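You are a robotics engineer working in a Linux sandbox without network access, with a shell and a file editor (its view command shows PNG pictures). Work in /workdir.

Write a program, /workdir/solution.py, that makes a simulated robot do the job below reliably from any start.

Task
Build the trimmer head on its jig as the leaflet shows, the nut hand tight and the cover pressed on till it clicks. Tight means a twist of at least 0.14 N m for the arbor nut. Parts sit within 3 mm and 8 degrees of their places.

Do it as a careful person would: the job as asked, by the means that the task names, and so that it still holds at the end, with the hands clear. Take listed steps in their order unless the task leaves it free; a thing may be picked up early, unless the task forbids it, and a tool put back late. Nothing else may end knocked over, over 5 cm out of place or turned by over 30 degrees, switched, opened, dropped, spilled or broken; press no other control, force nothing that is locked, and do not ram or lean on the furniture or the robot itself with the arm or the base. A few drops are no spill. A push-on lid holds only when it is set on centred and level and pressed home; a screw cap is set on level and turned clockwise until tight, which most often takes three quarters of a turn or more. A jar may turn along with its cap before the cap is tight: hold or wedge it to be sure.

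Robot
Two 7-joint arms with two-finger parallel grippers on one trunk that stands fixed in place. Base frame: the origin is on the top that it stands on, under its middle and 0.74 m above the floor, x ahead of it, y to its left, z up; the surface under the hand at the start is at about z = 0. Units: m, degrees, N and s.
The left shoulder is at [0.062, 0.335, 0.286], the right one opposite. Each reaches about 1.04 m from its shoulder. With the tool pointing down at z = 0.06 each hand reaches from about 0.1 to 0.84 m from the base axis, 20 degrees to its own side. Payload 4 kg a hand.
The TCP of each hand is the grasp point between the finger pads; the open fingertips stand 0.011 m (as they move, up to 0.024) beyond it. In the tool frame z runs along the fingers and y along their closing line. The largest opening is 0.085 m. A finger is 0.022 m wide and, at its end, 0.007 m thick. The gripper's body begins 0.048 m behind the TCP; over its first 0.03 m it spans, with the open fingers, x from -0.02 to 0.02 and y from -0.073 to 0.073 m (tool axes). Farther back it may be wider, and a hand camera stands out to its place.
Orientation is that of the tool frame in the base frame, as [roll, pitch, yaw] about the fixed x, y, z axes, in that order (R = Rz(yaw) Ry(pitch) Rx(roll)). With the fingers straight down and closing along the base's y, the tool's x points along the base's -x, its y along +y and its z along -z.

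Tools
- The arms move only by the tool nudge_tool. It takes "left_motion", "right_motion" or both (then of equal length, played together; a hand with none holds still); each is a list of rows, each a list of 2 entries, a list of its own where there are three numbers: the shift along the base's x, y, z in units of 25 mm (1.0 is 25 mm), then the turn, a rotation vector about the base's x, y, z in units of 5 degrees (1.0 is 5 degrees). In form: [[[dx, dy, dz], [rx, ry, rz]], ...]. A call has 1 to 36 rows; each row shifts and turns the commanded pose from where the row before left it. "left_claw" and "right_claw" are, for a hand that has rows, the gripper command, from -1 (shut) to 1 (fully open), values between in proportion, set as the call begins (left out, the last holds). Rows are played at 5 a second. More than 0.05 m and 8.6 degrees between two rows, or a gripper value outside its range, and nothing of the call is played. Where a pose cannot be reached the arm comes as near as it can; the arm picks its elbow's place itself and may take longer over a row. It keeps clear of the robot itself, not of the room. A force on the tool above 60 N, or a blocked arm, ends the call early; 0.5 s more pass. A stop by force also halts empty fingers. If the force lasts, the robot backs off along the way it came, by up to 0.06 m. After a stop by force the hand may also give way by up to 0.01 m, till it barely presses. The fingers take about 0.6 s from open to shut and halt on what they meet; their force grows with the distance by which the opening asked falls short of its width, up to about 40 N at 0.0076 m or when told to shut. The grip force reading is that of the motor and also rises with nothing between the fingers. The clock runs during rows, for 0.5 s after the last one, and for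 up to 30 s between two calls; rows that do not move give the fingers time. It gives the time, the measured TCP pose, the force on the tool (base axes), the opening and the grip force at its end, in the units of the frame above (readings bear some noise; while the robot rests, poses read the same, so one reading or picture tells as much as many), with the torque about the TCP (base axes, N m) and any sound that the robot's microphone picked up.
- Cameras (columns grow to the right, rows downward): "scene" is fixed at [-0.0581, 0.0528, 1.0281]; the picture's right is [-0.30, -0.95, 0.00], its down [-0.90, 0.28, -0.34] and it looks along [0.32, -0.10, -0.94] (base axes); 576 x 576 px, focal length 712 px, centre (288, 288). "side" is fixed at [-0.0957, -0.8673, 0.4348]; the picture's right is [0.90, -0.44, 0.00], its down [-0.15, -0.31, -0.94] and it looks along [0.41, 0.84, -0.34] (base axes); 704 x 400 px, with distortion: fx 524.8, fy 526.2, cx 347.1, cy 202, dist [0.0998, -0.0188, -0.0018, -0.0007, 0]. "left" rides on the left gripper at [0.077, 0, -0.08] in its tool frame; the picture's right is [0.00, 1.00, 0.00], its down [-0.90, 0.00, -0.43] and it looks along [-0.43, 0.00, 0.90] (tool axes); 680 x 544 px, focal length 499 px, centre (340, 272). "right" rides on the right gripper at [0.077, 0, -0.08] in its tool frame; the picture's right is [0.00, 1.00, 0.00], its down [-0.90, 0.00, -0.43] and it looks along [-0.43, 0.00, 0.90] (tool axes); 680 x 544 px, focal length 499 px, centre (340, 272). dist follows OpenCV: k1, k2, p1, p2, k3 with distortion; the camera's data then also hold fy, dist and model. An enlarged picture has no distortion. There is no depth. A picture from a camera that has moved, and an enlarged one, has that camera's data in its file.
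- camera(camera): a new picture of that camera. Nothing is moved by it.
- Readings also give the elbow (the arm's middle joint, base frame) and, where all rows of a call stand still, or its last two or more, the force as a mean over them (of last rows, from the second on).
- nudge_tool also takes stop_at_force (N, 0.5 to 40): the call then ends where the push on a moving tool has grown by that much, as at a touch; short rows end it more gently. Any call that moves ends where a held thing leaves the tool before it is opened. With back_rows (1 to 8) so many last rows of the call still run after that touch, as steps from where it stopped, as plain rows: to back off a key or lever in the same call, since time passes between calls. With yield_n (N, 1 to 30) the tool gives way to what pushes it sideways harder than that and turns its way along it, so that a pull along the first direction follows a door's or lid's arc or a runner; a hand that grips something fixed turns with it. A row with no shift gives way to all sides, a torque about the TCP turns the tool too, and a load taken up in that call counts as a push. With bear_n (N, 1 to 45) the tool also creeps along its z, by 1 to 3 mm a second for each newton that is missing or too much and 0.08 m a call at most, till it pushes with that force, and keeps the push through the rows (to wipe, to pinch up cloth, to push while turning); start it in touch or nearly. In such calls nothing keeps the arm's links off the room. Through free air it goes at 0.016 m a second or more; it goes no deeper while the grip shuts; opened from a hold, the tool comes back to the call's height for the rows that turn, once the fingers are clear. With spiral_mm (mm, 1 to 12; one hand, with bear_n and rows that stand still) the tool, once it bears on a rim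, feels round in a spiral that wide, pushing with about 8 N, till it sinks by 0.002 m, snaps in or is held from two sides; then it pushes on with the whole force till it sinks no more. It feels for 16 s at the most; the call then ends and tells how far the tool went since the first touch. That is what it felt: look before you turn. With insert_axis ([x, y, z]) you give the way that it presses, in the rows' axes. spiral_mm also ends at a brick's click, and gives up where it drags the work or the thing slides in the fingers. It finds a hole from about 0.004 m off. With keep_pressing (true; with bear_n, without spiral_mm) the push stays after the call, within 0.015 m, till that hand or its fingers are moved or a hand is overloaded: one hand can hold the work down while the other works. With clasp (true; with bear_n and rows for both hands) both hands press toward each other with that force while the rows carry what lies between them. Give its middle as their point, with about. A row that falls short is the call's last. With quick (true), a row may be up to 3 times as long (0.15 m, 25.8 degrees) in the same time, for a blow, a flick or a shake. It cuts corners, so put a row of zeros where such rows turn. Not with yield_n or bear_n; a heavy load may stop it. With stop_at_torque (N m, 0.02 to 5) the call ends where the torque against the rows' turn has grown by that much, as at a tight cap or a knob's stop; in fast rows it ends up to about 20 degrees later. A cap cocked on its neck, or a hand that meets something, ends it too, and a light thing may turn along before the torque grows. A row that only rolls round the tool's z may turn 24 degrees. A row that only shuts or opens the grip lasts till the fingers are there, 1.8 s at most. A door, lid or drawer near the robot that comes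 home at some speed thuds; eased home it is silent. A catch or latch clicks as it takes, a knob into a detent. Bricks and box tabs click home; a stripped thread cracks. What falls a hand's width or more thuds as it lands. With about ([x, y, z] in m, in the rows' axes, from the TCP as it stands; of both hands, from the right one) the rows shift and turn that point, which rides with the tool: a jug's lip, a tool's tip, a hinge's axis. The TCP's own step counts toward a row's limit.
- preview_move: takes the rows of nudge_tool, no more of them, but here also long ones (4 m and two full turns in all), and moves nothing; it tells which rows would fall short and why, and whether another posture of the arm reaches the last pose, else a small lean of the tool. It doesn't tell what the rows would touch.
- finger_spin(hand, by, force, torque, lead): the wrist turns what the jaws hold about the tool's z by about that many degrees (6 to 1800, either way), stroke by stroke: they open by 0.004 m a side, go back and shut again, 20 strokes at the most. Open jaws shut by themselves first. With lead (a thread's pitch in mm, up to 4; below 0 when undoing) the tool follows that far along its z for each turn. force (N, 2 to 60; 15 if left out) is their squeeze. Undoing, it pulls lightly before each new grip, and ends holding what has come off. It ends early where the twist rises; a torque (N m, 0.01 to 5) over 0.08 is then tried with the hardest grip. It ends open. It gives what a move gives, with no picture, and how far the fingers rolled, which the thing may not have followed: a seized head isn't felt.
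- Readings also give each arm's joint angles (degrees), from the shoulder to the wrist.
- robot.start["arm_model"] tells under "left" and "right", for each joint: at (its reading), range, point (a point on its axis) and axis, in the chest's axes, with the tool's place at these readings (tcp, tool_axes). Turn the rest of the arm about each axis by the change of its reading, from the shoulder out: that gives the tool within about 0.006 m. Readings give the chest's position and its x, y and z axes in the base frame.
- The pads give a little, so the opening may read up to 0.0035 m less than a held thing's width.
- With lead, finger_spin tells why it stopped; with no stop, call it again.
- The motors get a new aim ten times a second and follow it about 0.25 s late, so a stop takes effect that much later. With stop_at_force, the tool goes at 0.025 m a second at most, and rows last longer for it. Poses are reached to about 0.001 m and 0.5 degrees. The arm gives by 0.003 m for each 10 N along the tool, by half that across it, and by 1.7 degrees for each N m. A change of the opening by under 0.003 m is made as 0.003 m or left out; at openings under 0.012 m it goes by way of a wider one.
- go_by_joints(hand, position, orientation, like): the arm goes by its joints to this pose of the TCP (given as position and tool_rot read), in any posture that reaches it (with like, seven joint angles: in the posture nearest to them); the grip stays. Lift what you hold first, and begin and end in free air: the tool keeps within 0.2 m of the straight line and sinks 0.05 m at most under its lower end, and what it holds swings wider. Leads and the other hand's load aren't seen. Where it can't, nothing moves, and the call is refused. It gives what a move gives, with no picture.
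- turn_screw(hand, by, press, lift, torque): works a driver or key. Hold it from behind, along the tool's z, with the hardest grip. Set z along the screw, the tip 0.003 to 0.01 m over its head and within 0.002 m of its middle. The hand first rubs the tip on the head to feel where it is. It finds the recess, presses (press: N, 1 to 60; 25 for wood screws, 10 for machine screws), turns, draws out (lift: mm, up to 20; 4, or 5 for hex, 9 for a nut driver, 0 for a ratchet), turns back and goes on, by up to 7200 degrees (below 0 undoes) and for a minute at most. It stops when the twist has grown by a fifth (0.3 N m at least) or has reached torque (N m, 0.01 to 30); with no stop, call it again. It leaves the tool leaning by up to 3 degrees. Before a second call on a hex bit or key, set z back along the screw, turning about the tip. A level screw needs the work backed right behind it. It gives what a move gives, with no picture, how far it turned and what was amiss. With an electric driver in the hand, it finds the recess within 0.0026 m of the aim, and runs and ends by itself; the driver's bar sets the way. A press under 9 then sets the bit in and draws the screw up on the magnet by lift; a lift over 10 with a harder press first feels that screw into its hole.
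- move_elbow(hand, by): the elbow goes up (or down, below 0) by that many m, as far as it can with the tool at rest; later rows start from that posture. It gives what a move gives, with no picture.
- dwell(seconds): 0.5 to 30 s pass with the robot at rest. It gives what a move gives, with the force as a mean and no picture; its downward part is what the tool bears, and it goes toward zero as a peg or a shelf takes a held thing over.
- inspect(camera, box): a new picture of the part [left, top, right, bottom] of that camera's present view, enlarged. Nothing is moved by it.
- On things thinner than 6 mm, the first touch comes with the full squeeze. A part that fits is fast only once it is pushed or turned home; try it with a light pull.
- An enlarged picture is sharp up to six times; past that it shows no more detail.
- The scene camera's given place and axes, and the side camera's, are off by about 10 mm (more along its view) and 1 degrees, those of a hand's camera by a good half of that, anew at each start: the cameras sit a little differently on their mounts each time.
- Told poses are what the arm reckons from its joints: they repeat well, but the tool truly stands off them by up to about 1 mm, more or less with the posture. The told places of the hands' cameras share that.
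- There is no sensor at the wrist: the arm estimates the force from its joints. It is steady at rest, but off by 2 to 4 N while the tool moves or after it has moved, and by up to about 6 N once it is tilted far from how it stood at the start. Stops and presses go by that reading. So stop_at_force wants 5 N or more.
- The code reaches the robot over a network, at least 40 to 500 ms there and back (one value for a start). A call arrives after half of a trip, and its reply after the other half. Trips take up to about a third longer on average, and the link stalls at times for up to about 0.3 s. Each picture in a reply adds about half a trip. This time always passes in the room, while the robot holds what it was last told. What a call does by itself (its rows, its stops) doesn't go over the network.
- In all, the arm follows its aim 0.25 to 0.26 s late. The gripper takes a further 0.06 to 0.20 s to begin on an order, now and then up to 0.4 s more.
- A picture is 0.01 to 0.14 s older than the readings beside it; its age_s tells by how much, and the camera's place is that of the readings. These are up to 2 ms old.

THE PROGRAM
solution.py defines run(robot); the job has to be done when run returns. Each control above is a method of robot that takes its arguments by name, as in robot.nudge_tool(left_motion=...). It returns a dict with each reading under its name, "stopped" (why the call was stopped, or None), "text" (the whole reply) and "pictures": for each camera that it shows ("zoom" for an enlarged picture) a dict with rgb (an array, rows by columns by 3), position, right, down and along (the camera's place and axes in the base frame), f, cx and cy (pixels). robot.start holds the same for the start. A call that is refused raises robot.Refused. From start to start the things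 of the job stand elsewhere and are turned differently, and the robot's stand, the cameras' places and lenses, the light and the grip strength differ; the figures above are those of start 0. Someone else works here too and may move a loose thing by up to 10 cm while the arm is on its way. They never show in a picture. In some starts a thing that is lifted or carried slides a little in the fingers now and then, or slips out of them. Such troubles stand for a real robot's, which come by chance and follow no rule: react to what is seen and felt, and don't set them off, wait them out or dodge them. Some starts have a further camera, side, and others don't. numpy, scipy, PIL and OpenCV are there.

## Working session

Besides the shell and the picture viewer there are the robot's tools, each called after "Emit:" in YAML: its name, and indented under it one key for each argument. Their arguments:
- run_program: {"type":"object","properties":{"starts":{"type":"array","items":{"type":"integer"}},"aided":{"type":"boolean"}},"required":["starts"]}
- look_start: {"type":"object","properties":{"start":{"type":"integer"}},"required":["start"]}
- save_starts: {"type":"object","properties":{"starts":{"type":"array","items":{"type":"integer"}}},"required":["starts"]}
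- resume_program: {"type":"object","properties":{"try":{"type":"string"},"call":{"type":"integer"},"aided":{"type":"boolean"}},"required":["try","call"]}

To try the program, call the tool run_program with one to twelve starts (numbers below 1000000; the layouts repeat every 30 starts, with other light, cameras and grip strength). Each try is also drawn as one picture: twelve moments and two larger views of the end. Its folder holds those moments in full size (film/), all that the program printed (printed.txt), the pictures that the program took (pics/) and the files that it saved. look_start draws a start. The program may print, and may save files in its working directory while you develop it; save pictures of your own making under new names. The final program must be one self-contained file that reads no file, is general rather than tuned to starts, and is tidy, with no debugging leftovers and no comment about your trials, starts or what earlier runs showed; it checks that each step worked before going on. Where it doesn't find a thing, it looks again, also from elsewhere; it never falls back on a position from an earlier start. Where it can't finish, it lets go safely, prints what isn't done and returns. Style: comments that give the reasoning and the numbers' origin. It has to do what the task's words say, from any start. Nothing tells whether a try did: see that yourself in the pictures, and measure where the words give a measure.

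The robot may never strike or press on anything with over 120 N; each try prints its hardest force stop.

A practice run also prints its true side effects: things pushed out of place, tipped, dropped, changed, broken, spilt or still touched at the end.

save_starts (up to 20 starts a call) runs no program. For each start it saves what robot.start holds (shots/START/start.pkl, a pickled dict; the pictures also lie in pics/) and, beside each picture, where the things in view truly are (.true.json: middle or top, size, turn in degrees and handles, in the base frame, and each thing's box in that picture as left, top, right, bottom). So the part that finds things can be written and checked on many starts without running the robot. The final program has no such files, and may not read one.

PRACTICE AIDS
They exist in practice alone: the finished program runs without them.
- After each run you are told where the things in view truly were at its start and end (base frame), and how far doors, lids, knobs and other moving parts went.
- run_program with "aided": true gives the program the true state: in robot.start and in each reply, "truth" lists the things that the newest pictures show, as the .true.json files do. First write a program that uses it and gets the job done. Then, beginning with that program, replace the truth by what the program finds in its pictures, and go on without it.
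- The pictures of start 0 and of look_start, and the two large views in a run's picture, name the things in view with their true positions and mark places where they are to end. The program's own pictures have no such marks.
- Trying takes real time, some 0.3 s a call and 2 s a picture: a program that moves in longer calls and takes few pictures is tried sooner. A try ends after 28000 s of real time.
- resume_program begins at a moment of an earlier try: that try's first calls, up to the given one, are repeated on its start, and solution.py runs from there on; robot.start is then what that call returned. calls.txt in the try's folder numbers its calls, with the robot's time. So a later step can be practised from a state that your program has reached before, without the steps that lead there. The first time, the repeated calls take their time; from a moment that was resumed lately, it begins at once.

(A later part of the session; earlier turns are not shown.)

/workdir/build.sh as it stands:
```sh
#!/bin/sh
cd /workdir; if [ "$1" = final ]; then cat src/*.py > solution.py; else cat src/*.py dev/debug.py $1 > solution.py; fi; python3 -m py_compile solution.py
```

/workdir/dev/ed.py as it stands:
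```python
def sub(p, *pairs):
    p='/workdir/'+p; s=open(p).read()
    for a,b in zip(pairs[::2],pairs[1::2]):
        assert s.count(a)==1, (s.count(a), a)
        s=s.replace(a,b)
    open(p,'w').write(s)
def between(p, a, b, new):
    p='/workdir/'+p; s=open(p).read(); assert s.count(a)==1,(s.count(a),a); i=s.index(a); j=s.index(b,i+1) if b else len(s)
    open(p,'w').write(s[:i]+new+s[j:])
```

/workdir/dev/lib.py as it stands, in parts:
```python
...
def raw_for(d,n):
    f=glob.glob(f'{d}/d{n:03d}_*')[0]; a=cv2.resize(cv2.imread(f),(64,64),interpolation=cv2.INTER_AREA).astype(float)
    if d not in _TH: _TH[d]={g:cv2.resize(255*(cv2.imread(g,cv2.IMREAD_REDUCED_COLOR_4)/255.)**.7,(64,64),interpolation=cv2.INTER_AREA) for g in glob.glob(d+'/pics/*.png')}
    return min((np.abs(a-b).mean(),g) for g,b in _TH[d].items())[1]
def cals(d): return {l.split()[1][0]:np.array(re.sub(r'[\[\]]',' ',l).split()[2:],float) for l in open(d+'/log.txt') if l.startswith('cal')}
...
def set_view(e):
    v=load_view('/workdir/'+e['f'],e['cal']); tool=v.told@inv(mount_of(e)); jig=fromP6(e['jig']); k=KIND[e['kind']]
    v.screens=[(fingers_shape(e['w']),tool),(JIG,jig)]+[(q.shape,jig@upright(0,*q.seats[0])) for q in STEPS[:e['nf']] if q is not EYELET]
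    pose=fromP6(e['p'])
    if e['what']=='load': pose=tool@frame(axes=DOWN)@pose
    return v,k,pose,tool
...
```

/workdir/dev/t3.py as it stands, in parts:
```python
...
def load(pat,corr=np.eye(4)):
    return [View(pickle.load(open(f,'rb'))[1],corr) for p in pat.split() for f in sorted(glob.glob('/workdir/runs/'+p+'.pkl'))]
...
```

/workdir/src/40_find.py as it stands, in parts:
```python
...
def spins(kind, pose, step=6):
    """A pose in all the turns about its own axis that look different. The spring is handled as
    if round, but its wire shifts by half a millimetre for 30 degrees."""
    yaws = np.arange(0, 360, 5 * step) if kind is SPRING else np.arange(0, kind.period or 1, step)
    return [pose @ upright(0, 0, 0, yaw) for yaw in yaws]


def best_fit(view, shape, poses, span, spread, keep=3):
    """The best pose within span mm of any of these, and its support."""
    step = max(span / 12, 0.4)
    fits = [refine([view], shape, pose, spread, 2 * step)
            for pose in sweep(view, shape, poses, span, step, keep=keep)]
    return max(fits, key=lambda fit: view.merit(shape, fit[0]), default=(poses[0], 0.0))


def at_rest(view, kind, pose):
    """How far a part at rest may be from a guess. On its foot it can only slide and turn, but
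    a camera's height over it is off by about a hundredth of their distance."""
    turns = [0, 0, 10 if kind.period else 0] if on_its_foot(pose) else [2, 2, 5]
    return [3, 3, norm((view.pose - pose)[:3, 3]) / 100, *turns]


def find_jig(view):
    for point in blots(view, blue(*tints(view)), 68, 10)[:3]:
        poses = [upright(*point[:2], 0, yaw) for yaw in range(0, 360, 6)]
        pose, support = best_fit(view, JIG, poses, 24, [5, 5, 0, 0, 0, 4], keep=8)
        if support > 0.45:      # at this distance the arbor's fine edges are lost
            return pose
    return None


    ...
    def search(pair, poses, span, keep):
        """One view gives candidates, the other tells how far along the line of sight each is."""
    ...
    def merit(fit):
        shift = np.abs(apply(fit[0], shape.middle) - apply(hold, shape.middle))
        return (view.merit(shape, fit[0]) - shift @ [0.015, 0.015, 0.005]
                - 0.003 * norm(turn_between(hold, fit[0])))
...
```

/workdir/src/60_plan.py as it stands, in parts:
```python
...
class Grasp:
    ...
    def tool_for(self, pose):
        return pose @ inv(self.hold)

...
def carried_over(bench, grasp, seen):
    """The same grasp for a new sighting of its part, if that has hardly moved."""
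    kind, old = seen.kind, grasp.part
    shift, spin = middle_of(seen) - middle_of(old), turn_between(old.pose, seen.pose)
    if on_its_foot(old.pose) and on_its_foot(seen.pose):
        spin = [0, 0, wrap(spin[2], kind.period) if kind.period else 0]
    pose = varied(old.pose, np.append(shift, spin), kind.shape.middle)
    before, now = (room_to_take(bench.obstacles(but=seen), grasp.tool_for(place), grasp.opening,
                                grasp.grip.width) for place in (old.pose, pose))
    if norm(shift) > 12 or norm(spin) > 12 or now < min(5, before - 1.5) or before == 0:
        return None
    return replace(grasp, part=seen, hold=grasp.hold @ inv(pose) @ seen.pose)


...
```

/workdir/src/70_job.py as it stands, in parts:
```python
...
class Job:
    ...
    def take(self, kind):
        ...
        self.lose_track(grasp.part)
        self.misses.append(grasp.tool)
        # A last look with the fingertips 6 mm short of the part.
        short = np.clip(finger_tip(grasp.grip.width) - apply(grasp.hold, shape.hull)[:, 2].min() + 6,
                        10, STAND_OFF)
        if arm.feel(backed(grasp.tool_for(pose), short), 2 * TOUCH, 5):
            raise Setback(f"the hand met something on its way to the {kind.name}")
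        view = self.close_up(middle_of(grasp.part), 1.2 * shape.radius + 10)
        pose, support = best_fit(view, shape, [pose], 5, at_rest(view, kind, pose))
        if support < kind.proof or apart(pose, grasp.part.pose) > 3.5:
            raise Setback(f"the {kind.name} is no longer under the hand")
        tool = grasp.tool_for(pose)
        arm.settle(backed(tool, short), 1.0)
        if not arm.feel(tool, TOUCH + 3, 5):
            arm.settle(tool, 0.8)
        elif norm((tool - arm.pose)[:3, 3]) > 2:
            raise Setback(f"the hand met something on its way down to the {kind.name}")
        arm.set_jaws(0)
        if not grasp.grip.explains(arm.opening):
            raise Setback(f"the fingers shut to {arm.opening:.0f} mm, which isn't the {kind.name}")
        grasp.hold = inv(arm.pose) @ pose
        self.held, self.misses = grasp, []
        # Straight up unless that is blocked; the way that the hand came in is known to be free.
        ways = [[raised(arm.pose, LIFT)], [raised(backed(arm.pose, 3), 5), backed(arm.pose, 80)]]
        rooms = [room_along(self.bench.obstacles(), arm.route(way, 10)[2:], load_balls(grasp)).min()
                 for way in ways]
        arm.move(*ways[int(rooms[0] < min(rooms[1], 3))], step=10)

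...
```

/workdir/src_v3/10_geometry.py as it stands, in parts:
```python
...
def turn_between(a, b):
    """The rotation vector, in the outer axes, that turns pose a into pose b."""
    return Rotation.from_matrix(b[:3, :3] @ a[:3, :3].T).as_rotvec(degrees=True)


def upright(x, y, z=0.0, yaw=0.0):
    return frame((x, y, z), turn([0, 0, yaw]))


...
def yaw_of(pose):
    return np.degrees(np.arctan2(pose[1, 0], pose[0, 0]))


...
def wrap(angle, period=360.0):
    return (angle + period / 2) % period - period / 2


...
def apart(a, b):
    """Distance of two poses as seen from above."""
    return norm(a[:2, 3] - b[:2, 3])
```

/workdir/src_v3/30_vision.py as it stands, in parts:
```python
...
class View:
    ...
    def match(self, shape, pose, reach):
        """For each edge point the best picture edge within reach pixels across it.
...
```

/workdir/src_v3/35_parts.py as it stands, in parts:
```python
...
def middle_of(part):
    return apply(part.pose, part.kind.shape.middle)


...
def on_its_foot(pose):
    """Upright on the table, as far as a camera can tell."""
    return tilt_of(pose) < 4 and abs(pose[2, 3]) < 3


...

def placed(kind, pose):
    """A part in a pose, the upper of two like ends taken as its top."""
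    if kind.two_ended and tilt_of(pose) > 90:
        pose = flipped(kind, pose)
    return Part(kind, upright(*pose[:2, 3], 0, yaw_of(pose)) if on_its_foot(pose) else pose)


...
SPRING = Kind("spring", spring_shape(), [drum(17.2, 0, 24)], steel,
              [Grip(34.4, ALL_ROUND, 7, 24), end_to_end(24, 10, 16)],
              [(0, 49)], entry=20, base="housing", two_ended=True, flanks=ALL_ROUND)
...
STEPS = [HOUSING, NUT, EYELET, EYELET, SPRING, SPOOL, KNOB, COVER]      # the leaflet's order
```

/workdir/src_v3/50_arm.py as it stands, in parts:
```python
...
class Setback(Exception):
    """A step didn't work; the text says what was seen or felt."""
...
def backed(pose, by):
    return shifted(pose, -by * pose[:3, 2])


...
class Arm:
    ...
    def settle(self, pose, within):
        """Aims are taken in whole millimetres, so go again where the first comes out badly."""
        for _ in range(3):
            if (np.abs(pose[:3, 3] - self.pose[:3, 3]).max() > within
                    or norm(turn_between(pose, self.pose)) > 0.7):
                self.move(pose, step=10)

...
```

```bash
cd /workdir && cat > /tmp/t.py <<'EOF'
exec(open('/workdir/dev/lib.py').read())
S=pickle.load(open('dev/set.pkl','rb'))
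for d in sorted(glob.glob('runs/037*')):
    L=open(d+'/log.txt').read().split('\n'); c=cals(d); nf=0
    for i,l in enumerate(L):
        nf+=l.startswith('FITTED')
        m=re.match(r'fit (take|check_seated) (\w+)|(load)',l)
        if not m or STEPS[nf] is not SPRING: continue
        p=np.array(re.search(r'\[(.*?)\]',l)[1].split(),float)
        if len(p)!=6: continue
        n=int(l.split('#')[1]); last=[x for x in L[:i] if x.startswith('. ')][-1]; side=last[2]
        S.append(dict(d=d,n=n,f=raw_for(d,n),cal=c[side][:6],jig=c['r'][6:],what=m[1] or 'load',kind=STEPS[nf].name,nf=nf,p=p,w=float(re.search(r' w([-\d.]+)',last)[1]),s=float(l.split()[-2])))
S=[e for e in S if e['kind']=='spring']; pickle.dump(S,open('dev/sset.pkl','wb'))
for e in S:
    if e['what']!='take': continue
    v,k,pose,tool=set_view(e)
    out=[]
    for p in spins(k,pose):
        q,s=best_fit(v,k.shape,[p],5,at_rest(v,k,p)); out.append((v.merit(k.shape,q),s,q[2,3]-pose[2,3]))
    out=np.array(out)
    q,s=best_fit(v,k.shape,spins(k,pose),5,at_rest(v,k,pose))
    print(e['d'][5:],e['n'],'z%.0f'%pose[2,3],'log %.2f'%e['s'],'merit',(out[:,0]*100).round().astype(int),'best s %.2f dz %.1f'%tuple(out[out[:,0].argmax(),1:]),'| all %.2f dz %.1f dxy %.1f'%(s,q[2,3]-pose[2,3],apart(q,pose)))
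EOF
python3 /tmp/t.py
```

```text
032_start14 23 z-0 log 0.97 merit [33 33 34 32 34 32 34 33 34 32 32 31] best s 0.72 dz -0.7 | all 0.72 dz -0.7 dxy 0.2
032_start14 27 z-1 log 0.89 merit [40 40 39 41 39 43 42 41 39 39 38 39] best s 0.81 dz 0.4 | all 0.81 dz 0.4 dxy 0.1
032_start15 29 z0 log 0.89 merit [43 47 48 43 42 40 39 37 36 37 40 45] best s 0.84 dz 0.5 | all 0.84 dz 0.5 dxy 0.2
032_start18 28 z-0 log 0.90 merit [46 42 44 39 39 39 41 41 42 43 47 48] best s 0.82 dz -0.2 | all 0.82 dz -0.2 dxy 0.4
032_start23 23 z-0 log 0.94 merit [38 37 37 37 41 36 39 37 38 38 40 38] best s 0.82 dz -0.1 | all 0.87 dz -0.9 dxy 0.5
032_start23 27 z-1 log 0.90 merit [38 41 38 38 40 41 42 43 44 47 44 40] best s 0.87 dz -0.2 | all 0.87 dz -0.2 dxy 0.0
032_start24 24 z-0 log 0.91 merit [43 42 42 41 43 46 43 47 49 53 49 45] best s 0.92 dz 0.5 | all 0.92 dz 0.5 dxy 0.5
032_start27 23 z0 log 0.89 merit [50 47 41 41 42 39 39 39 39 43 44 48] best s 0.90 dz 0.3 | all 0.90 dz 0.3 dxy 0.4
032_start28 23 z-0 log 0.84 merit [44 42 45 45 47 45 49 50 52 47 47 43] best s 0.91 dz 1.1 | all 0.91 dz 1.1 dxy 0.4
032_start28 26 z1 log 0.92 merit [44 44 42 42 42 49 48 50 51 50 44 45] best s 0.92 dz -0.4 | all 0.92 dz -0.4 dxy 0.4
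033_start10 27 z0 log 0.94 merit [36 38 35 38 37 39 39 40 41 40 40 37] best s 0.79 dz -0.1 | all 0.85 dz -0.1 dxy 0.0
033_start10 31 z-0 log 0.89 merit [42 41 38 40 38 40 46 42 46 48 50 42] best s 0.89 dz 0.6 | all 0.89 dz 0.6 dxy 0.4
033_start12 30 z-0 log 0.88 merit [30 34 30 31 33 35 35 37 44 38 36 30] best s 0.87 dz 0.1 | all 0.87 dz 0.1 dxy 0.5
033_start12 34 z-1 log 0.95 merit [41 39 36 40 40 39 42 43 46 41 39 40] best s 0.84 dz 1.1 | all 0.84 dz 1.1 dxy 1.0
033_start12 85 z48 log 0.90 merit [45 43 42 43 44 43 41 44 42 43 42 45] best s 0.67 dz 0.1 | all 0.73 dz -0.7 dxy 0.6
033_start19 23 z-0 log 0.92 merit [42 42 42 43 44 48 48 51 45 42 42 41] best s 0.91 dz 0.9 | all 0.91 dz 0.9 dxy 0.8
033_start19 26 z0 log 0.87 merit [36 35 35 36 39 42 43 45 42 39 34 38] best s 0.86 dz -0.0 | all 0.86 dz -0.0 dxy 0.9
033_start7 34 z-0 log 0.94 merit [38 40 38 41 42 43 43 47 47 41 39 40] best s 0.93 dz 1.3 | all 0.84 dz 0.7 dxy 0.5
033_start7 55 z-1 log 0.94 merit [47 48 51 43 42 41 42 42 42 44 44 45] best s 0.91 dz 1.2 | all 0.91 dz 1.2 dxy 0.5
036_start10 27 z-0 log 0.94 merit [36 40 36 38 38 41 39 41 43 43 41 41] best s 0.88 dz -0.2 | all 0.88 dz -0.2 dxy 0.1
036_start10 31 z-0 log 0.92 merit [42 41 40 39 41 41 46 44 46 47 51 44] best s 0.91 dz 0.6 | all 0.91 dz 0.6 dxy 0.3
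036_start21 24 z-1 log 0.93 merit [41 39 40 39 38 41 38 41 42 43 44 43] best s 0.81 dz -0.2 | all 0.81 dz -0.2 dxy 0.1
036_start21 28 z-0 log 0.91 merit [46 40 38 38 39 39 40 38 43 45 46 47] best s 0.86 dz 0.1 | all 0.86 dz -0.3 dxy 0.1
036_start29 24 z-0 log 0.91 merit [44 43 40 42 44 43 47 48 52 49 45 44] best s 0.91 dz 0.6 | all 0.91 dz 0.6 dxy 0.7
036_start35 24 z0 log 0.91 merit [44 39 38 39 41 39 40 42 44 47 48 48] best s 0.81 dz 0.4 | all 0.81 dz 0.4 dxy 0.3
036_start35 27 z0 log 0.86 merit [43 38 42 40 38 39 39 39 44 45 49 48] best s 0.93 dz -0.5 | all 0.93 dz -0.5 dxy 0.6
037_start10 34 z-0 log 0.02 merit [4 4 4 4 4 4 4 4 4 4 4 4] best s 0.07 dz -0.0 | all 0.04 dz 0.0 dxy 5.0
037_start10 37 z-0 log 0.84 merit [42 43 42 42 36 40 37 38 37 39 41 41] best s 0.84 dz 0.2 | all 0.84 dz 0.2 dxy 0.3
037_start10 41 z-0 log 0.87 merit [48 50 43 42 42 39 41 40 42 45 44 45] best s 0.91 dz 0.8 | all 0.91 dz 0.8 dxy 0.3
037_start10 52 z48 log 0.86 merit [50 50 49 48 44 43 44 46 46 49 48 49] best s 0.90 dz 1.1 | all 0.78 dz 0.5 dxy 0.5
037_start11 91 z-0 log 0.58 merit [41 41 39 40 45 44 48 48 51 47 45 41] best s 0.92 dz 0.3 | all 0.92 dz 0.3 dxy 0.1
037_start11 102 z51 log 0.68 merit [42 41 45 41 40 43 42 41 43 45 46 45] best s 0.79 dz -0.8 | all 0.79 dz -0.8 dxy 0.3
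037_start12 37 z0 log 0.72 merit [39 43 38 36 33 29 32 31 30 31 33 35] best s 0.86 dz 0.1 | all 0.86 dz 0.1 dxy 0.5
037_start12 41 z0 log 0.81 merit [46 45 38 38 41 39 37 40 39 39 43 45] best s 0.81 dz 0.1 | all 0.81 dz 0.1 dxy 0.2
037_start12 58 z69 log 0.56 merit [40 39 40 39 42 41 39 39 39 38 38 40] best s 0.64 dz -0.2 | all 0.64 dz -0.2 dxy 2.1
037_start19 33 z-0 log 0.65 merit [41 40 42 42 44 44 46 45 50 46 43 42] best s 0.90 dz 0.9 | all 0.90 dz 0.9 dxy 0.2
037_start19 44 z56 log 0.68 merit [39 38 38 40 40 40 38 39 40 42 40 38] best s 0.66 dz -0.4 | all 0.63 dz -0.1 dxy 2.2
037_start7 39 z0 log 0.66 merit [39 39 41 44 43 44 46 48 40 40 40 39] best s 0.92 dz 0.6 | all 0.92 dz 0.6 dxy 0.6
037_start7 55 z70 log 0.67 merit [38 39 38 41 37 37 39 38 38 35 39 39] best s 0.76 dz -0.6 | all 0.64 dz -0.0 dxy 1.6
037_start8 34 z-0 log 0.78 merit [36 35 34 33 34 35 35 37 33 34 33 34] best s 0.64 dz 0.2 | all 0.64 dz 0.2 dxy 0.7
```

```bash
cd /workdir && cat > /tmp/e.py <<'EOF'
exec(open('/workdir/dev/ed.py').read())
between('src/40_find.py','def at_rest','def find_jig','''def at_rest(view, kind, pose):
    """How far a part at rest may be from a guess. On its foot it can only slide and turn, but a
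    camera's height over it is off by about a hundredth of their distance. Any other guess stems
    from several views, which tell its height better than one."""
    if not on_its_foot(pose):
        return [3, 3, 0, 2, 2, 5]
    return [3, 3, norm((view.pose - pose)[:3, 3]) / 100, 0, 0, 10 if kind.period else 0]


''')
sub('src/35_parts.py','''def placed(kind, pose):''','''def turned_like(kind, pose, other):
    """Of the turns about its axis in which a part is gripped alike, the one nearest another's."""
    yaw = yaw_of(inv(other) @ pose)
    return pose @ upright(0, 0, 0, (wrap(yaw, kind.period) if kind.period else 0) - yaw)


def placed(kind, pose):''')
between('src/60_plan.py','    kind, old = seen.kind, grasp.part','    before, now =','''    old = grasp.part
    pose = turned_like(seen.kind, seen.pose, old.pose)
    shift, spin = middle_of(seen) - middle_of(old), turn_between(old.pose, pose)
''')
between('src/70_job.py','        pose, support = best_fit(view, shape, [pose], 5, at_rest','        arm.settle(backed(tool, short), 1.0)','''        seen, support = best_fit(view, shape, [pose] if kind.period else spins(kind, pose), 5,
                                 at_rest(view, kind, pose))
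        if support < kind.proof or apart(seen, pose) > 3.5:
            raise Setback(f"the {kind.name} is no longer under the hand")
        tool = grasp.tool_for(turned_like(kind, seen, pose))
''')
sub('src/70_job.py','grasp.hold = inv(arm.pose) @ pose','grasp.hold = inv(arm.pose) @ seen')
EOF
python3 /tmp/e.py; for d in runs/0[23]*; do [ -f $d/log.txt ] && awk -v d=$d '/FITTED knob/{f=1} f&&/push_home\/stay/{n++} f&&/snap/{print d, n, $0; exit}' $d/log.txt | sed 's/ \. .*F \[/ F [/' | cut -c6-60; done | sort -t t -k3 -n | awk '{printf "%s:%s:%s ", $1,$2,$(NF-2)}'; echo; grep -A12 "lowered" runs/036_start10/log.txt | tail -14 | cut -c1-220
```

```text
025_start0:2:w50.8 023_start1:3:w52.0 023_start2:3:w52.2 023_start3:2:w51.8 024_start4:2:w51.9 025_start6:2:w52.0 037_start7:2:w52.0 024_start9:2:w51.3 036_start10:3:w51.2 037_start10:3:w51.6 037_start11:2:w52.0 025_start13:3:w51.4 032_start14:2:w51.7 032_start15:2:w51.6 031_start16:3:w52.0 037_start19:2:w50.7 036_start21:2:w51.1 031_start22:3:w51.2 032_start23:3:w52.2 032_start24:2:w52.0 022_start26:2:w51.6 032_start27:2:w52.0 032_start28:3:w51.3 036_start29:2:w51.7 036_start35:3:w52.1 
. r 566.8 travel/cruise [317.2 231.7 119.7] h60 t0 F [-0. 0. -1.] w68.4 J[ 59 52 -14 61 12 68 -12] E-286
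grasp cover right cost 8 open 68 width 51.8 fits [ 0. 0. 30.1]
--
lowered True gap 1.1 [0.3 0.1]
. r 590.7 push_home/stay [550.3 -3.4 108. ] h60 t0 F [-3. -2. 12.] w51.2
. r 592.6 push_home/stay [550.4 -2.9 106.5] h60 t1 F [-8. -4. 23.] w51.2
. r 594.6 push_home/stay [550.2 -3.1 104.7] h60 t1 F [-10. -7. 35.] w51.2 {'heard': 'snap'}
. r 596.6 set_jaws/stay [550.1 -3.2 104.6] h60 t1 F [1. 0. 1.] w61.2
. r 597.4 fit/let_go [549.3 -4. 127.5] h60 t1 F [ 1. -1. -1.] w61.2
fit check_seated cover [549.5 -3.9 75.2 -0.1 0.4 -0.3] 0.76 #49
FITTED cover
. r 599.1 set_jaws/stay [549.5 -3.9 127.5] h60 t1 F [ 1. -1. -1.] w71.2
. r 599.8 free_hand/let_go [549.4 -4.5 171. ] h60 t1 F [ 1. -1. -1.] w71.2
. r 602.1 travel/cruise [ 498.1 -234.7 440.7] h-0 t0 F [ 2. 1. -1.] w71.2 J[ 12 20 0 58 0 103 -12] E-29
```

```bash
cd /workdir && ./build.sh && grep -c "DROP" solution.py
```

```text
0
```

Emit:
run_program:
  starts: [38,42,47,55,48,50,33,34,36,39,31,41]

```text
start 38: the program ran to its end; ended at 19 s after 5 calls; force stops 0; side effects: none; picture: runs/038_start38/film.png
truly, at the start (base frame, m): head housing middle [0.315, 0.227, 0.018], turned 104.0 degrees; line eyelet middle [0.237, 0.122, 0.008], turned 100.0 degrees; line eyelet middle [0.357, -0.176, 0.008], turned 94.0 degrees; head spring middle [0.054, 0.217, 0.012], turned 142.0 degrees; wound spool middle [0.225, -0.116, 0.018], turned 161.0 degrees; bump knob middle [0.233, -0.237, 0.014], turned -114.0 degrees; arbor nut middle [0.179, 0.246, 0.008], turned 33.0 degrees; head cover middle [0.406, -0.261, 0.01], turned 1.0 degrees; leaflet middle [0.548, 0.106, 0.133], turned -93.0 degrees
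truly, at the end (base frame, m): head housing middle [0.315, 0.227, 0.018], turned 104.0 degrees; line eyelet middle [0.237, 0.122, 0.008], turned 100.0 degrees; line eyelet middle [0.357, -0.176, 0.008], turned 94.0 degrees; head spring middle [0.054, 0.217, 0.012], turned 142.0 degrees; wound spool middle [0.225, -0.116, 0.018], turned 161.0 degrees; bump knob middle [0.233, -0.237, 0.014], turned -114.0 degrees; arbor nut middle [0.179, 0.246, 0.008], turned 33.0 degrees; head cover middle [0.406, -0.261, 0.01], turned 1.0 degrees; leaflet middle [0.548, 0.106, 0.133], turned -93.0 degrees
Trying again, as the right arm has no clear way back.
Trying again, as the right arm has no clear way back.
Stopped, as the right arm has no clear way back. Not fitted: housing, nut, eyelet, eyelet, spring, spool, knob, cover.

start 42: the program ran to its end; ended at 642 s after 327 calls; force stops 0; side effects: none; picture: runs/038_start42/film.png
truly, at the start (base frame, m): head housing middle [0.296, 0.287, 0.018], turned 114.0 degrees; line eyelet middle [0.124, -0.088, 0.008], turned 95.0 degrees; line eyelet middle [0.387, 0.052, 0.008], turned -15.0 degrees; head spring middle [0.152, 0.332, 0.012], turned -122.0 degrees; wound spool middle [0.135, 0.117, 0.018], turned 120.0 degrees; bump knob middle [0.308, -0.021, 0.014], turned -106.0 degrees; arbor nut middle [0.37, -0.009, 0.008], turned 113.0 degrees; head cover middle [0.293, -0.217, 0.01], turned -76.0 degrees; leaflet middle [0.588, 0.064, 0.133], turned -102.0 degrees
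truly, at the end (base frame, m): head housing middle [0.305, 0.1, 0.063], turned 90.0 degrees; line eyelet middle [0.305, 0.052, 0.073], turned 90.0 degrees; line eyelet middle [0.305, 0.148, 0.073], turned 89.0 degrees; head spring middle [0.305, 0.1, 0.061], turned -121.0 degrees; wound spool middle [0.306, 0.1, 0.071], turned 121.0 degrees; bump knob middle [0.306, 0.1, 0.092], turned -101.0 degrees; arbor nut middle [0.305, 0.1, 0.061], turned 103.0 degrees; head cover middle [0.305, 0.1, 0.086], turned -76.0 degrees; leaflet middle [0.588, 0.064, 0.133], turned -102.0 degrees
Trying again, as the part has slipped from the right hand.
The trimmer head is built.

start 47: the program ran to its end; ended at 633 s after 414 calls; force stops 0; side effects: none; picture: runs/038_start47/film.png
truly, at the start (base frame, m): head housing middle [0.372, 0.132, 0.018], turned -164.0 degrees; line eyelet middle [0.357, -0.257, 0.008], turned -11.0 degrees; line eyelet middle [0.27, 0.06, 0.008], turned -99.0 degrees; head spring middle [0.162, -0.006, 0.012], turned -115.0 degrees; wound spool middle [0.165, -0.126, 0.018], turned 109.0 degrees; bump knob middle [0.18, -0.354, 0.014], turned 114.0 degrees; arbor nut middle [0.313, -0.222, 0.008], turned -175.0 degrees; head cover middle [0.336, -0.404, 0.01], turned -63.0 degrees; leaflet middle [0.641, -0.014, 0.133], turned -88.0 degrees
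truly, at the end (base frame, m): head housing middle [0.356, -0.05, 0.063], turned -90.0 degrees; line eyelet middle [0.355, -0.098, 0.073], turned 90.0 degrees; line eyelet middle [0.355, -0.003, 0.073], turned -90.0 degrees; head spring middle [0.356, -0.05, 0.061], turned -115.0 degrees; wound spool middle [0.356, -0.05, 0.072], turned 109.0 degrees; bump knob middle [0.357, -0.05, 0.092], turned 114.0 degrees; arbor nut middle [0.355, -0.05, 0.061], turned 176.0 degrees; head cover middle [0.356, -0.05, 0.086], turned -63.0 degrees
The trimmer head is built.

start 55: the program ran to its end; ended at 697 s after 443 calls; force stops 0; side effects: none; picture: runs/038_start55/film.png
truly, at the start (base frame, m): head housing middle [0.136, 0.161, 0.018], turned -130.0 degrees; line eyelet middle [0.112, -0.246, 0.008], turned -40.0 degrees; line eyelet middle [0.39, -0.181, 0.008], turned 46.0 degrees; head spring middle [0.204, 0.319, 0.012], turned -109.0 degrees; wound spool middle [0.257, -0.06, 0.018], turned -157.0 degrees; bump knob middle [0.101, -0.144, 0.014], turned 36.0 degrees; arbor nut middle [0.301, 0.147, 0.008], turned 80.0 degrees; head cover middle [0.282, -0.296, 0.01], turned 83.0 degrees; leaflet middle [0.558, 0.167, 0.133], turned -96.0 degrees
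truly, at the end (base frame, m): head housing middle [0.255, 0.05, 0.063], turned -88.0 degrees; line eyelet middle [0.253, 0.097, 0.073], turned 92.0 degrees; line eyelet middle [0.256, 0.002, 0.073], turned 93.0 degrees; head spring middle [0.255, 0.05, 0.061], turned -108.0 degrees; wound spool middle [0.255, 0.049, 0.071], turned -157.0 degrees; bump knob middle [0.255, 0.049, 0.091], turned 37.0 degrees; arbor nut middle [0.255, 0.05, 0.061], turned 72.0 degrees; head cover middle [0.255, 0.05, 0.086], turned 83.0 degrees; leaflet middle [0.558, 0.167, 0.133], turned -96.0 degrees
The trimmer head is built.

start 48: the program ran to its end; ended at 701 s after 301 calls; force stops 0; side effects: none; picture: runs/038_start48/film.png
truly, at the start (base frame, m): head housing middle [0.323, 0.251, 0.018], turned 123.0 degrees; line eyelet middle [0.258, 0.114, 0.008], turned -27.0 degrees; line eyelet middle [0.311, -0.037, 0.008], turned -31.0 degrees; head spring middle [0.417, 0.471, 0.012], turned -46.0 degrees; wound spool middle [0.205, -0.166, 0.018], turned 13.0 degrees; bump knob middle [0.167, 0.047, 0.014], turned -136.0 degrees; arbor nut middle [0.365, -0.023, 0.008], turned 6.0 degrees; head cover middle [0.364, -0.182, 0.01], turned -89.0 degrees; leaflet middle [0.567, 0.101, 0.133], turned -88.0 degrees
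truly, at the end (base frame, m): head housing middle [0.355, 0.1, 0.063], turned 90.0 degrees; line eyelet middle [0.355, 0.148, 0.073], turned -90.0 degrees; line eyelet middle [0.355, 0.052, 0.073], turned -90.0 degrees; head spring middle [0.355, 0.1, 0.061], turned -45.0 degrees; wound spool middle [0.355, 0.099, 0.071], turned 16.0 degrees; bump knob middle [0.355, 0.1, 0.091], turned -134.0 degrees; arbor nut middle [0.355, 0.1, 0.061], turned -3.0 degrees; head cover middle [0.355, 0.1, 0.086], turned -88.0 degrees; leaflet middle [0.567, 0.101, 0.133], turned -88.0 degrees
Trying again, as the nut is no longer under the hand.
The trimmer head is built.

start 50: the program ran to its end; ended at 655 s after 515 calls; force stops 0; side effects: none; picture: runs/038_start50/film.png
truly, at the start (base frame, m): head housing middle [0.149, -0.017, 0.018], turned 75.0 degrees; line eyelet middle [0.275, -0.06, 0.008], turned 164.0 degrees; line eyelet middle [0.303, -0.228, 0.008], turned -1.0 degrees; head spring middle [0.255, 0.127, 0.012], turned 162.0 degrees; wound spool middle [0.389, 0.023, 0.018], turned 51.0 degrees; bump knob middle [0.213, -0.266, 0.014], turned 90.0 degrees; arbor nut middle [0.156, 0.078, 0.008], turned -96.0 degrees; head cover middle [0.533, -0.32, 0.01], turned 61.0 degrees; leaflet middle [0.66, 0.031, 0.133], turned -95.0 degrees
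truly, at the end (base frame, m): head housing middle [0.355, -0.1, 0.063], turned 90.0 degrees; line eyelet middle [0.355, -0.052, 0.073], turned 90.0 degrees; line eyelet middle [0.355, -0.148, 0.073], turned 90.0 degrees; wound spool middle [0.356, -0.1, 0.071], turned 50.0 degrees; bump knob middle [0.356, -0.101, 0.091], turned 89.0 degrees; head cover middle [0.355, -0.1, 0.086], turned 61.0 degrees
Trying again, as the cover is no longer under the hand.
The trimmer head is built.

start 33: the program ran to its end; ended at 634 s after 276 calls; force stops 0; side effects: none; picture: runs/038_start33/film.png
truly, at the start (base frame, m): head housing middle [0.132, 0.018, 0.018], turned 180.0 degrees; line eyelet middle [0.303, -0.254, 0.008], turned 100.0 degrees; line eyelet middle [0.4, -0.178, 0.008], turned 56.0 degrees; head spring middle [0.447, 0.14, 0.012], turned 69.0 degrees; wound spool middle [0.436, -0.257, 0.018], turned -176.0 degrees; bump knob middle [0.46, -0.055, 0.014], turned -69.0 degrees; arbor nut middle [0.172, 0.191, 0.008], turned -35.0 degrees; head cover middle [0.253, -0.413, 0.01], turned 98.0 degrees; leaflet middle [0.651, -0.146, 0.133], turned -85.0 degrees
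truly, at the end (base frame, m): head housing middle [0.356, -0.1, 0.063], turned 91.0 degrees; line eyelet middle [0.357, -0.148, 0.073], turned 91.0 degrees; line eyelet middle [0.355, -0.052, 0.073], turned 91.0 degrees; head spring middle [0.356, -0.1, 0.061], turned 70.0 degrees; wound spool middle [0.355, -0.1, 0.071], turned -177.0 degrees; bump knob middle [0.356, -0.1, 0.091], turned -69.0 degrees; arbor nut middle [0.355, -0.1, 0.061], turned -32.0 degrees; head cover middle [0.356, -0.1, 0.086], turned 105.0 degrees; leaflet middle [0.651, -0.146, 0.133], turned -85.0 degrees
Trying again, as the part has slipped from the right hand.
The trimmer head is built.

start 34: the program ran to its end; ended at 906 s after 648 calls; force stops 0; side effects: none; picture: runs/038_start34/film.png
truly, at the start (base frame, m): head housing middle [0.175, 0.109, 0.018], turned -165.0 degrees; line eyelet middle [0.401, 0.013, 0.008], turned 46.0 degrees; line eyelet middle [0.222, -0.083, 0.008], turned 59.0 degrees; head spring middle [0.251, 0.379, 0.012], turned -115.0 degrees; wound spool middle [0.34, -0.173, 0.018], turned -85.0 degrees; bump knob middle [0.2, -0.177, 0.014], turned -3.0 degrees; arbor nut middle [0.232, -0.282, 0.008], turned -88.0 degrees; head cover middle [0.345, -0.394, 0.01], turned -160.0 degrees; leaflet middle [0.569, 0.073, 0.133], turned -99.0 degrees
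truly, at the end (base frame, m): head housing middle [0.304, -0.05, 0.063], turned -90.0 degrees; line eyelet middle [0.304, -0.003, 0.073], turned 90.0 degrees; line eyelet middle [0.304, -0.098, 0.073], turned 90.0 degrees; head spring middle [0.305, -0.05, 0.061], turned -115.0 degrees; wound spool middle [0.305, -0.05, 0.071], turned -74.0 degrees; bump knob middle [0.305, -0.051, 0.091], turned -16.0 degrees; arbor nut middle [0.305, -0.05, 0.061], turned -95.0 degrees; head cover middle [0.304, -0.05, 0.086], turned -159.0 degrees; leaflet middle [0.569, 0.073, 0.133], turned -99.0 degrees
Trying again, as the spring is no longer under the hand.
Trying again, as the part has slipped from the right hand.
Trying again, as the part has slipped from the right hand.
Trying again, as the part has slipped from the left hand.
Trying again, as the part has slipped from the left hand.
The trimmer head is built.

start 36: the program ran to its end; ended at 782 s after 360 calls; force stops 0; side effects: none; picture: runs/038_start36/film.png
truly, at the start (base frame, m): head housing middle [0.29, 0.117, 0.018], turned 158.0 degrees; line eyelet middle [0.278, -0.32, 0.008], turned -157.0 degrees; line eyelet middle [0.265, -0.017, 0.008], turned 125.0 degrees; head spring middle [0.213, -0.085, 0.012], turned -179.0 degrees; wound spool middle [0.228, -0.23, 0.018], turned -90.0 degrees; bump knob middle [0.298, -0.389, 0.014], turned 145.0 degrees; arbor nut middle [0.432, -0.128, 0.008], turned -157.0 degrees; head cover middle [0.483, -0.328, 0.01], turned -144.0 degrees; leaflet middle [0.668, -0.001, 0.133], turned -89.0 degrees
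truly, at the end (base frame, m): head housing middle [0.355, -0.05, 0.063], turned 90.0 degrees; line eyelet middle [0.355, -0.098, 0.073], turned -89.0 degrees; line eyelet middle [0.354, -0.003, 0.073], turned 91.0 degrees; head spring middle [0.355, -0.051, 0.061], turned -179.0 degrees; wound spool middle [0.355, -0.05, 0.071], turned -94.0 degrees; bump knob middle [0.356, -0.05, 0.091], turned 135.0 degrees; arbor nut middle [0.355, -0.05, 0.061], turned -156.0 degrees; head cover middle [0.355, -0.05, 0.086], turned -139.0 degrees
Trying again, as the part has slipped from the left hand.
Trying again, as the part has slipped from the left hand.
Trying again, as the part has slipped from the right hand.
Trying again, as the knob is no longer under the hand.
The trimmer head is built.

start 39: the program ran to its end; ended at 625 s after 283 calls; force stops 0; side effects: none; picture: runs/038_start39/film.png
truly, at the start (base frame, m): head housing middle [0.406, 0.262, 0.018], turned 132.0 degrees; line eyelet middle [0.237, -0.084, 0.008], turned -131.0 degrees; line eyelet middle [0.38, -0.164, 0.008], turned 45.0 degrees; head spring middle [0.223, 0.159, 0.012], turned 5.0 degrees; wound spool middle [0.414, -0.042, 0.018], turned 144.0 degrees; bump knob middle [0.272, -0.191, 0.014], turned -32.0 degrees; arbor nut middle [0.204, 0.246, 0.008], turned -179.0 degrees; head cover middle [0.517, -0.226, 0.01], turned -158.0 degrees; leaflet middle [0.635, 0.238, 0.133], turned -96.0 degrees
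truly, at the end (base frame, m): head housing middle [0.355, 0.1, 0.063], turned 91.0 degrees; line eyelet middle [0.355, 0.148, 0.073], turned -90.0 degrees; line eyelet middle [0.356, 0.052, 0.073], turned 91.0 degrees; head spring middle [0.355, 0.1, 0.061], turned 6.0 degrees; wound spool middle [0.356, 0.101, 0.071], turned 146.0 degrees; bump knob middle [0.356, 0.1, 0.091], turned -30.0 degrees; arbor nut middle [0.355, 0.1, 0.061], turned 177.0 degrees; head cover middle [0.355, 0.1, 0.086], turned -157.0 degrees; leaflet middle [0.635, 0.238, 0.133], turned -96.0 degrees
Trying again, as the housing is no longer under the hand.
The trimmer head is built.

start 31: the program ran to its end; ended at 607 s after 287 calls; force stops 0; side effects: none; picture: runs/038_start31/film.png
truly, at the start (base frame, m): head housing middle [0.723, -0.032, 0.018], turned 120.0 degrees; line eyelet middle [0.478, -0.071, 0.008], turned 38.0 degrees; line eyelet middle [0.305, 0.093, 0.008], turned -122.0 degrees; head spring middle [0.688, 0.134, 0.012], turned -149.0 degrees; wound spool middle [0.388, 0.154, 0.018], turned -5.0 degrees; bump knob middle [0.579, 0.22, 0.014], turned -27.0 degrees; arbor nut middle [0.534, 0.151, 0.008], turned -84.0 degrees; head cover middle [0.197, 0.008, 0.01], turned 67.0 degrees; leaflet middle [0.63, -0.226, 0.133], turned 178.0 degrees
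truly, at the end (base frame, m): head housing middle [0.55, -0.005, 0.063], turned -180.0 degrees; line eyelet middle [0.599, -0.005, 0.073], turned 0.0 degrees; line eyelet middle [0.503, -0.005, 0.073], turned 179.0 degrees; head spring middle [0.551, -0.005, 0.061], turned -145.0 degrees; wound spool middle [0.551, -0.005, 0.071], turned -5.0 degrees; bump knob middle [0.551, -0.005, 0.091], turned -28.0 degrees; arbor nut middle [0.55, -0.005, 0.061], turned -95.0 degrees; head cover middle [0.55, -0.005, 0.086], turned 67.0 degrees; leaflet middle [0.63, -0.226, 0.133], turned 178.0 degrees
The trimmer head is built.

start 41: the program ran to its end; ended at 11 s after 5 calls; force stops 0; side effects: none; picture: runs/038_start41/film.png
truly, at the start (base frame, m): head housing middle [0.346, 0.364, 0.018], turned -154.0 degrees; line eyelet middle [0.315, 0.003, 0.008], turned 123.0 degrees; line eyelet middle [0.3, -0.157, 0.008], turned -141.0 degrees; head spring middle [0.311, 0.214, 0.012], turned -96.0 degrees; wound spool middle [0.177, 0.032, 0.018], turned -5.0 degrees; bump knob middle [0.131, -0.165, 0.014], turned -151.0 degrees; arbor nut middle [0.126, 0.143, 0.008], turned 112.0 degrees; head cover middle [0.485, -0.17, 0.01], turned -176.0 degrees; leaflet middle [0.592, 0.213, 0.133], turned -86.0 degrees
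truly, at the end (base frame, m): head housing middle [0.346, 0.364, 0.018], turned -154.0 degrees; line eyelet middle [0.315, 0.003, 0.008], turned 123.0 degrees; line eyelet middle [0.3, -0.157, 0.008], turned -141.0 degrees; head spring middle [0.311, 0.214, 0.012], turned -96.0 degrees; wound spool middle [0.177, 0.032, 0.018], turned -5.0 degrees; bump knob middle [0.131, -0.165, 0.014], turned -151.0 degrees; arbor nut middle [0.126, 0.143, 0.008], turned 112.0 degrees; head cover middle [0.485, -0.17, 0.01], turned -176.0 degrees; leaflet middle [0.592, 0.213, 0.133], turned -86.0 degrees
Trying again, as the left arm didn't get there: out of reach.
Trying again, as the left arm didn't get there: out of reach.
Stopped, as the left arm didn't get there: out of reach. Not fitted: housing, nut, eyelet, eyelet, spring, spool, knob, cover.
```

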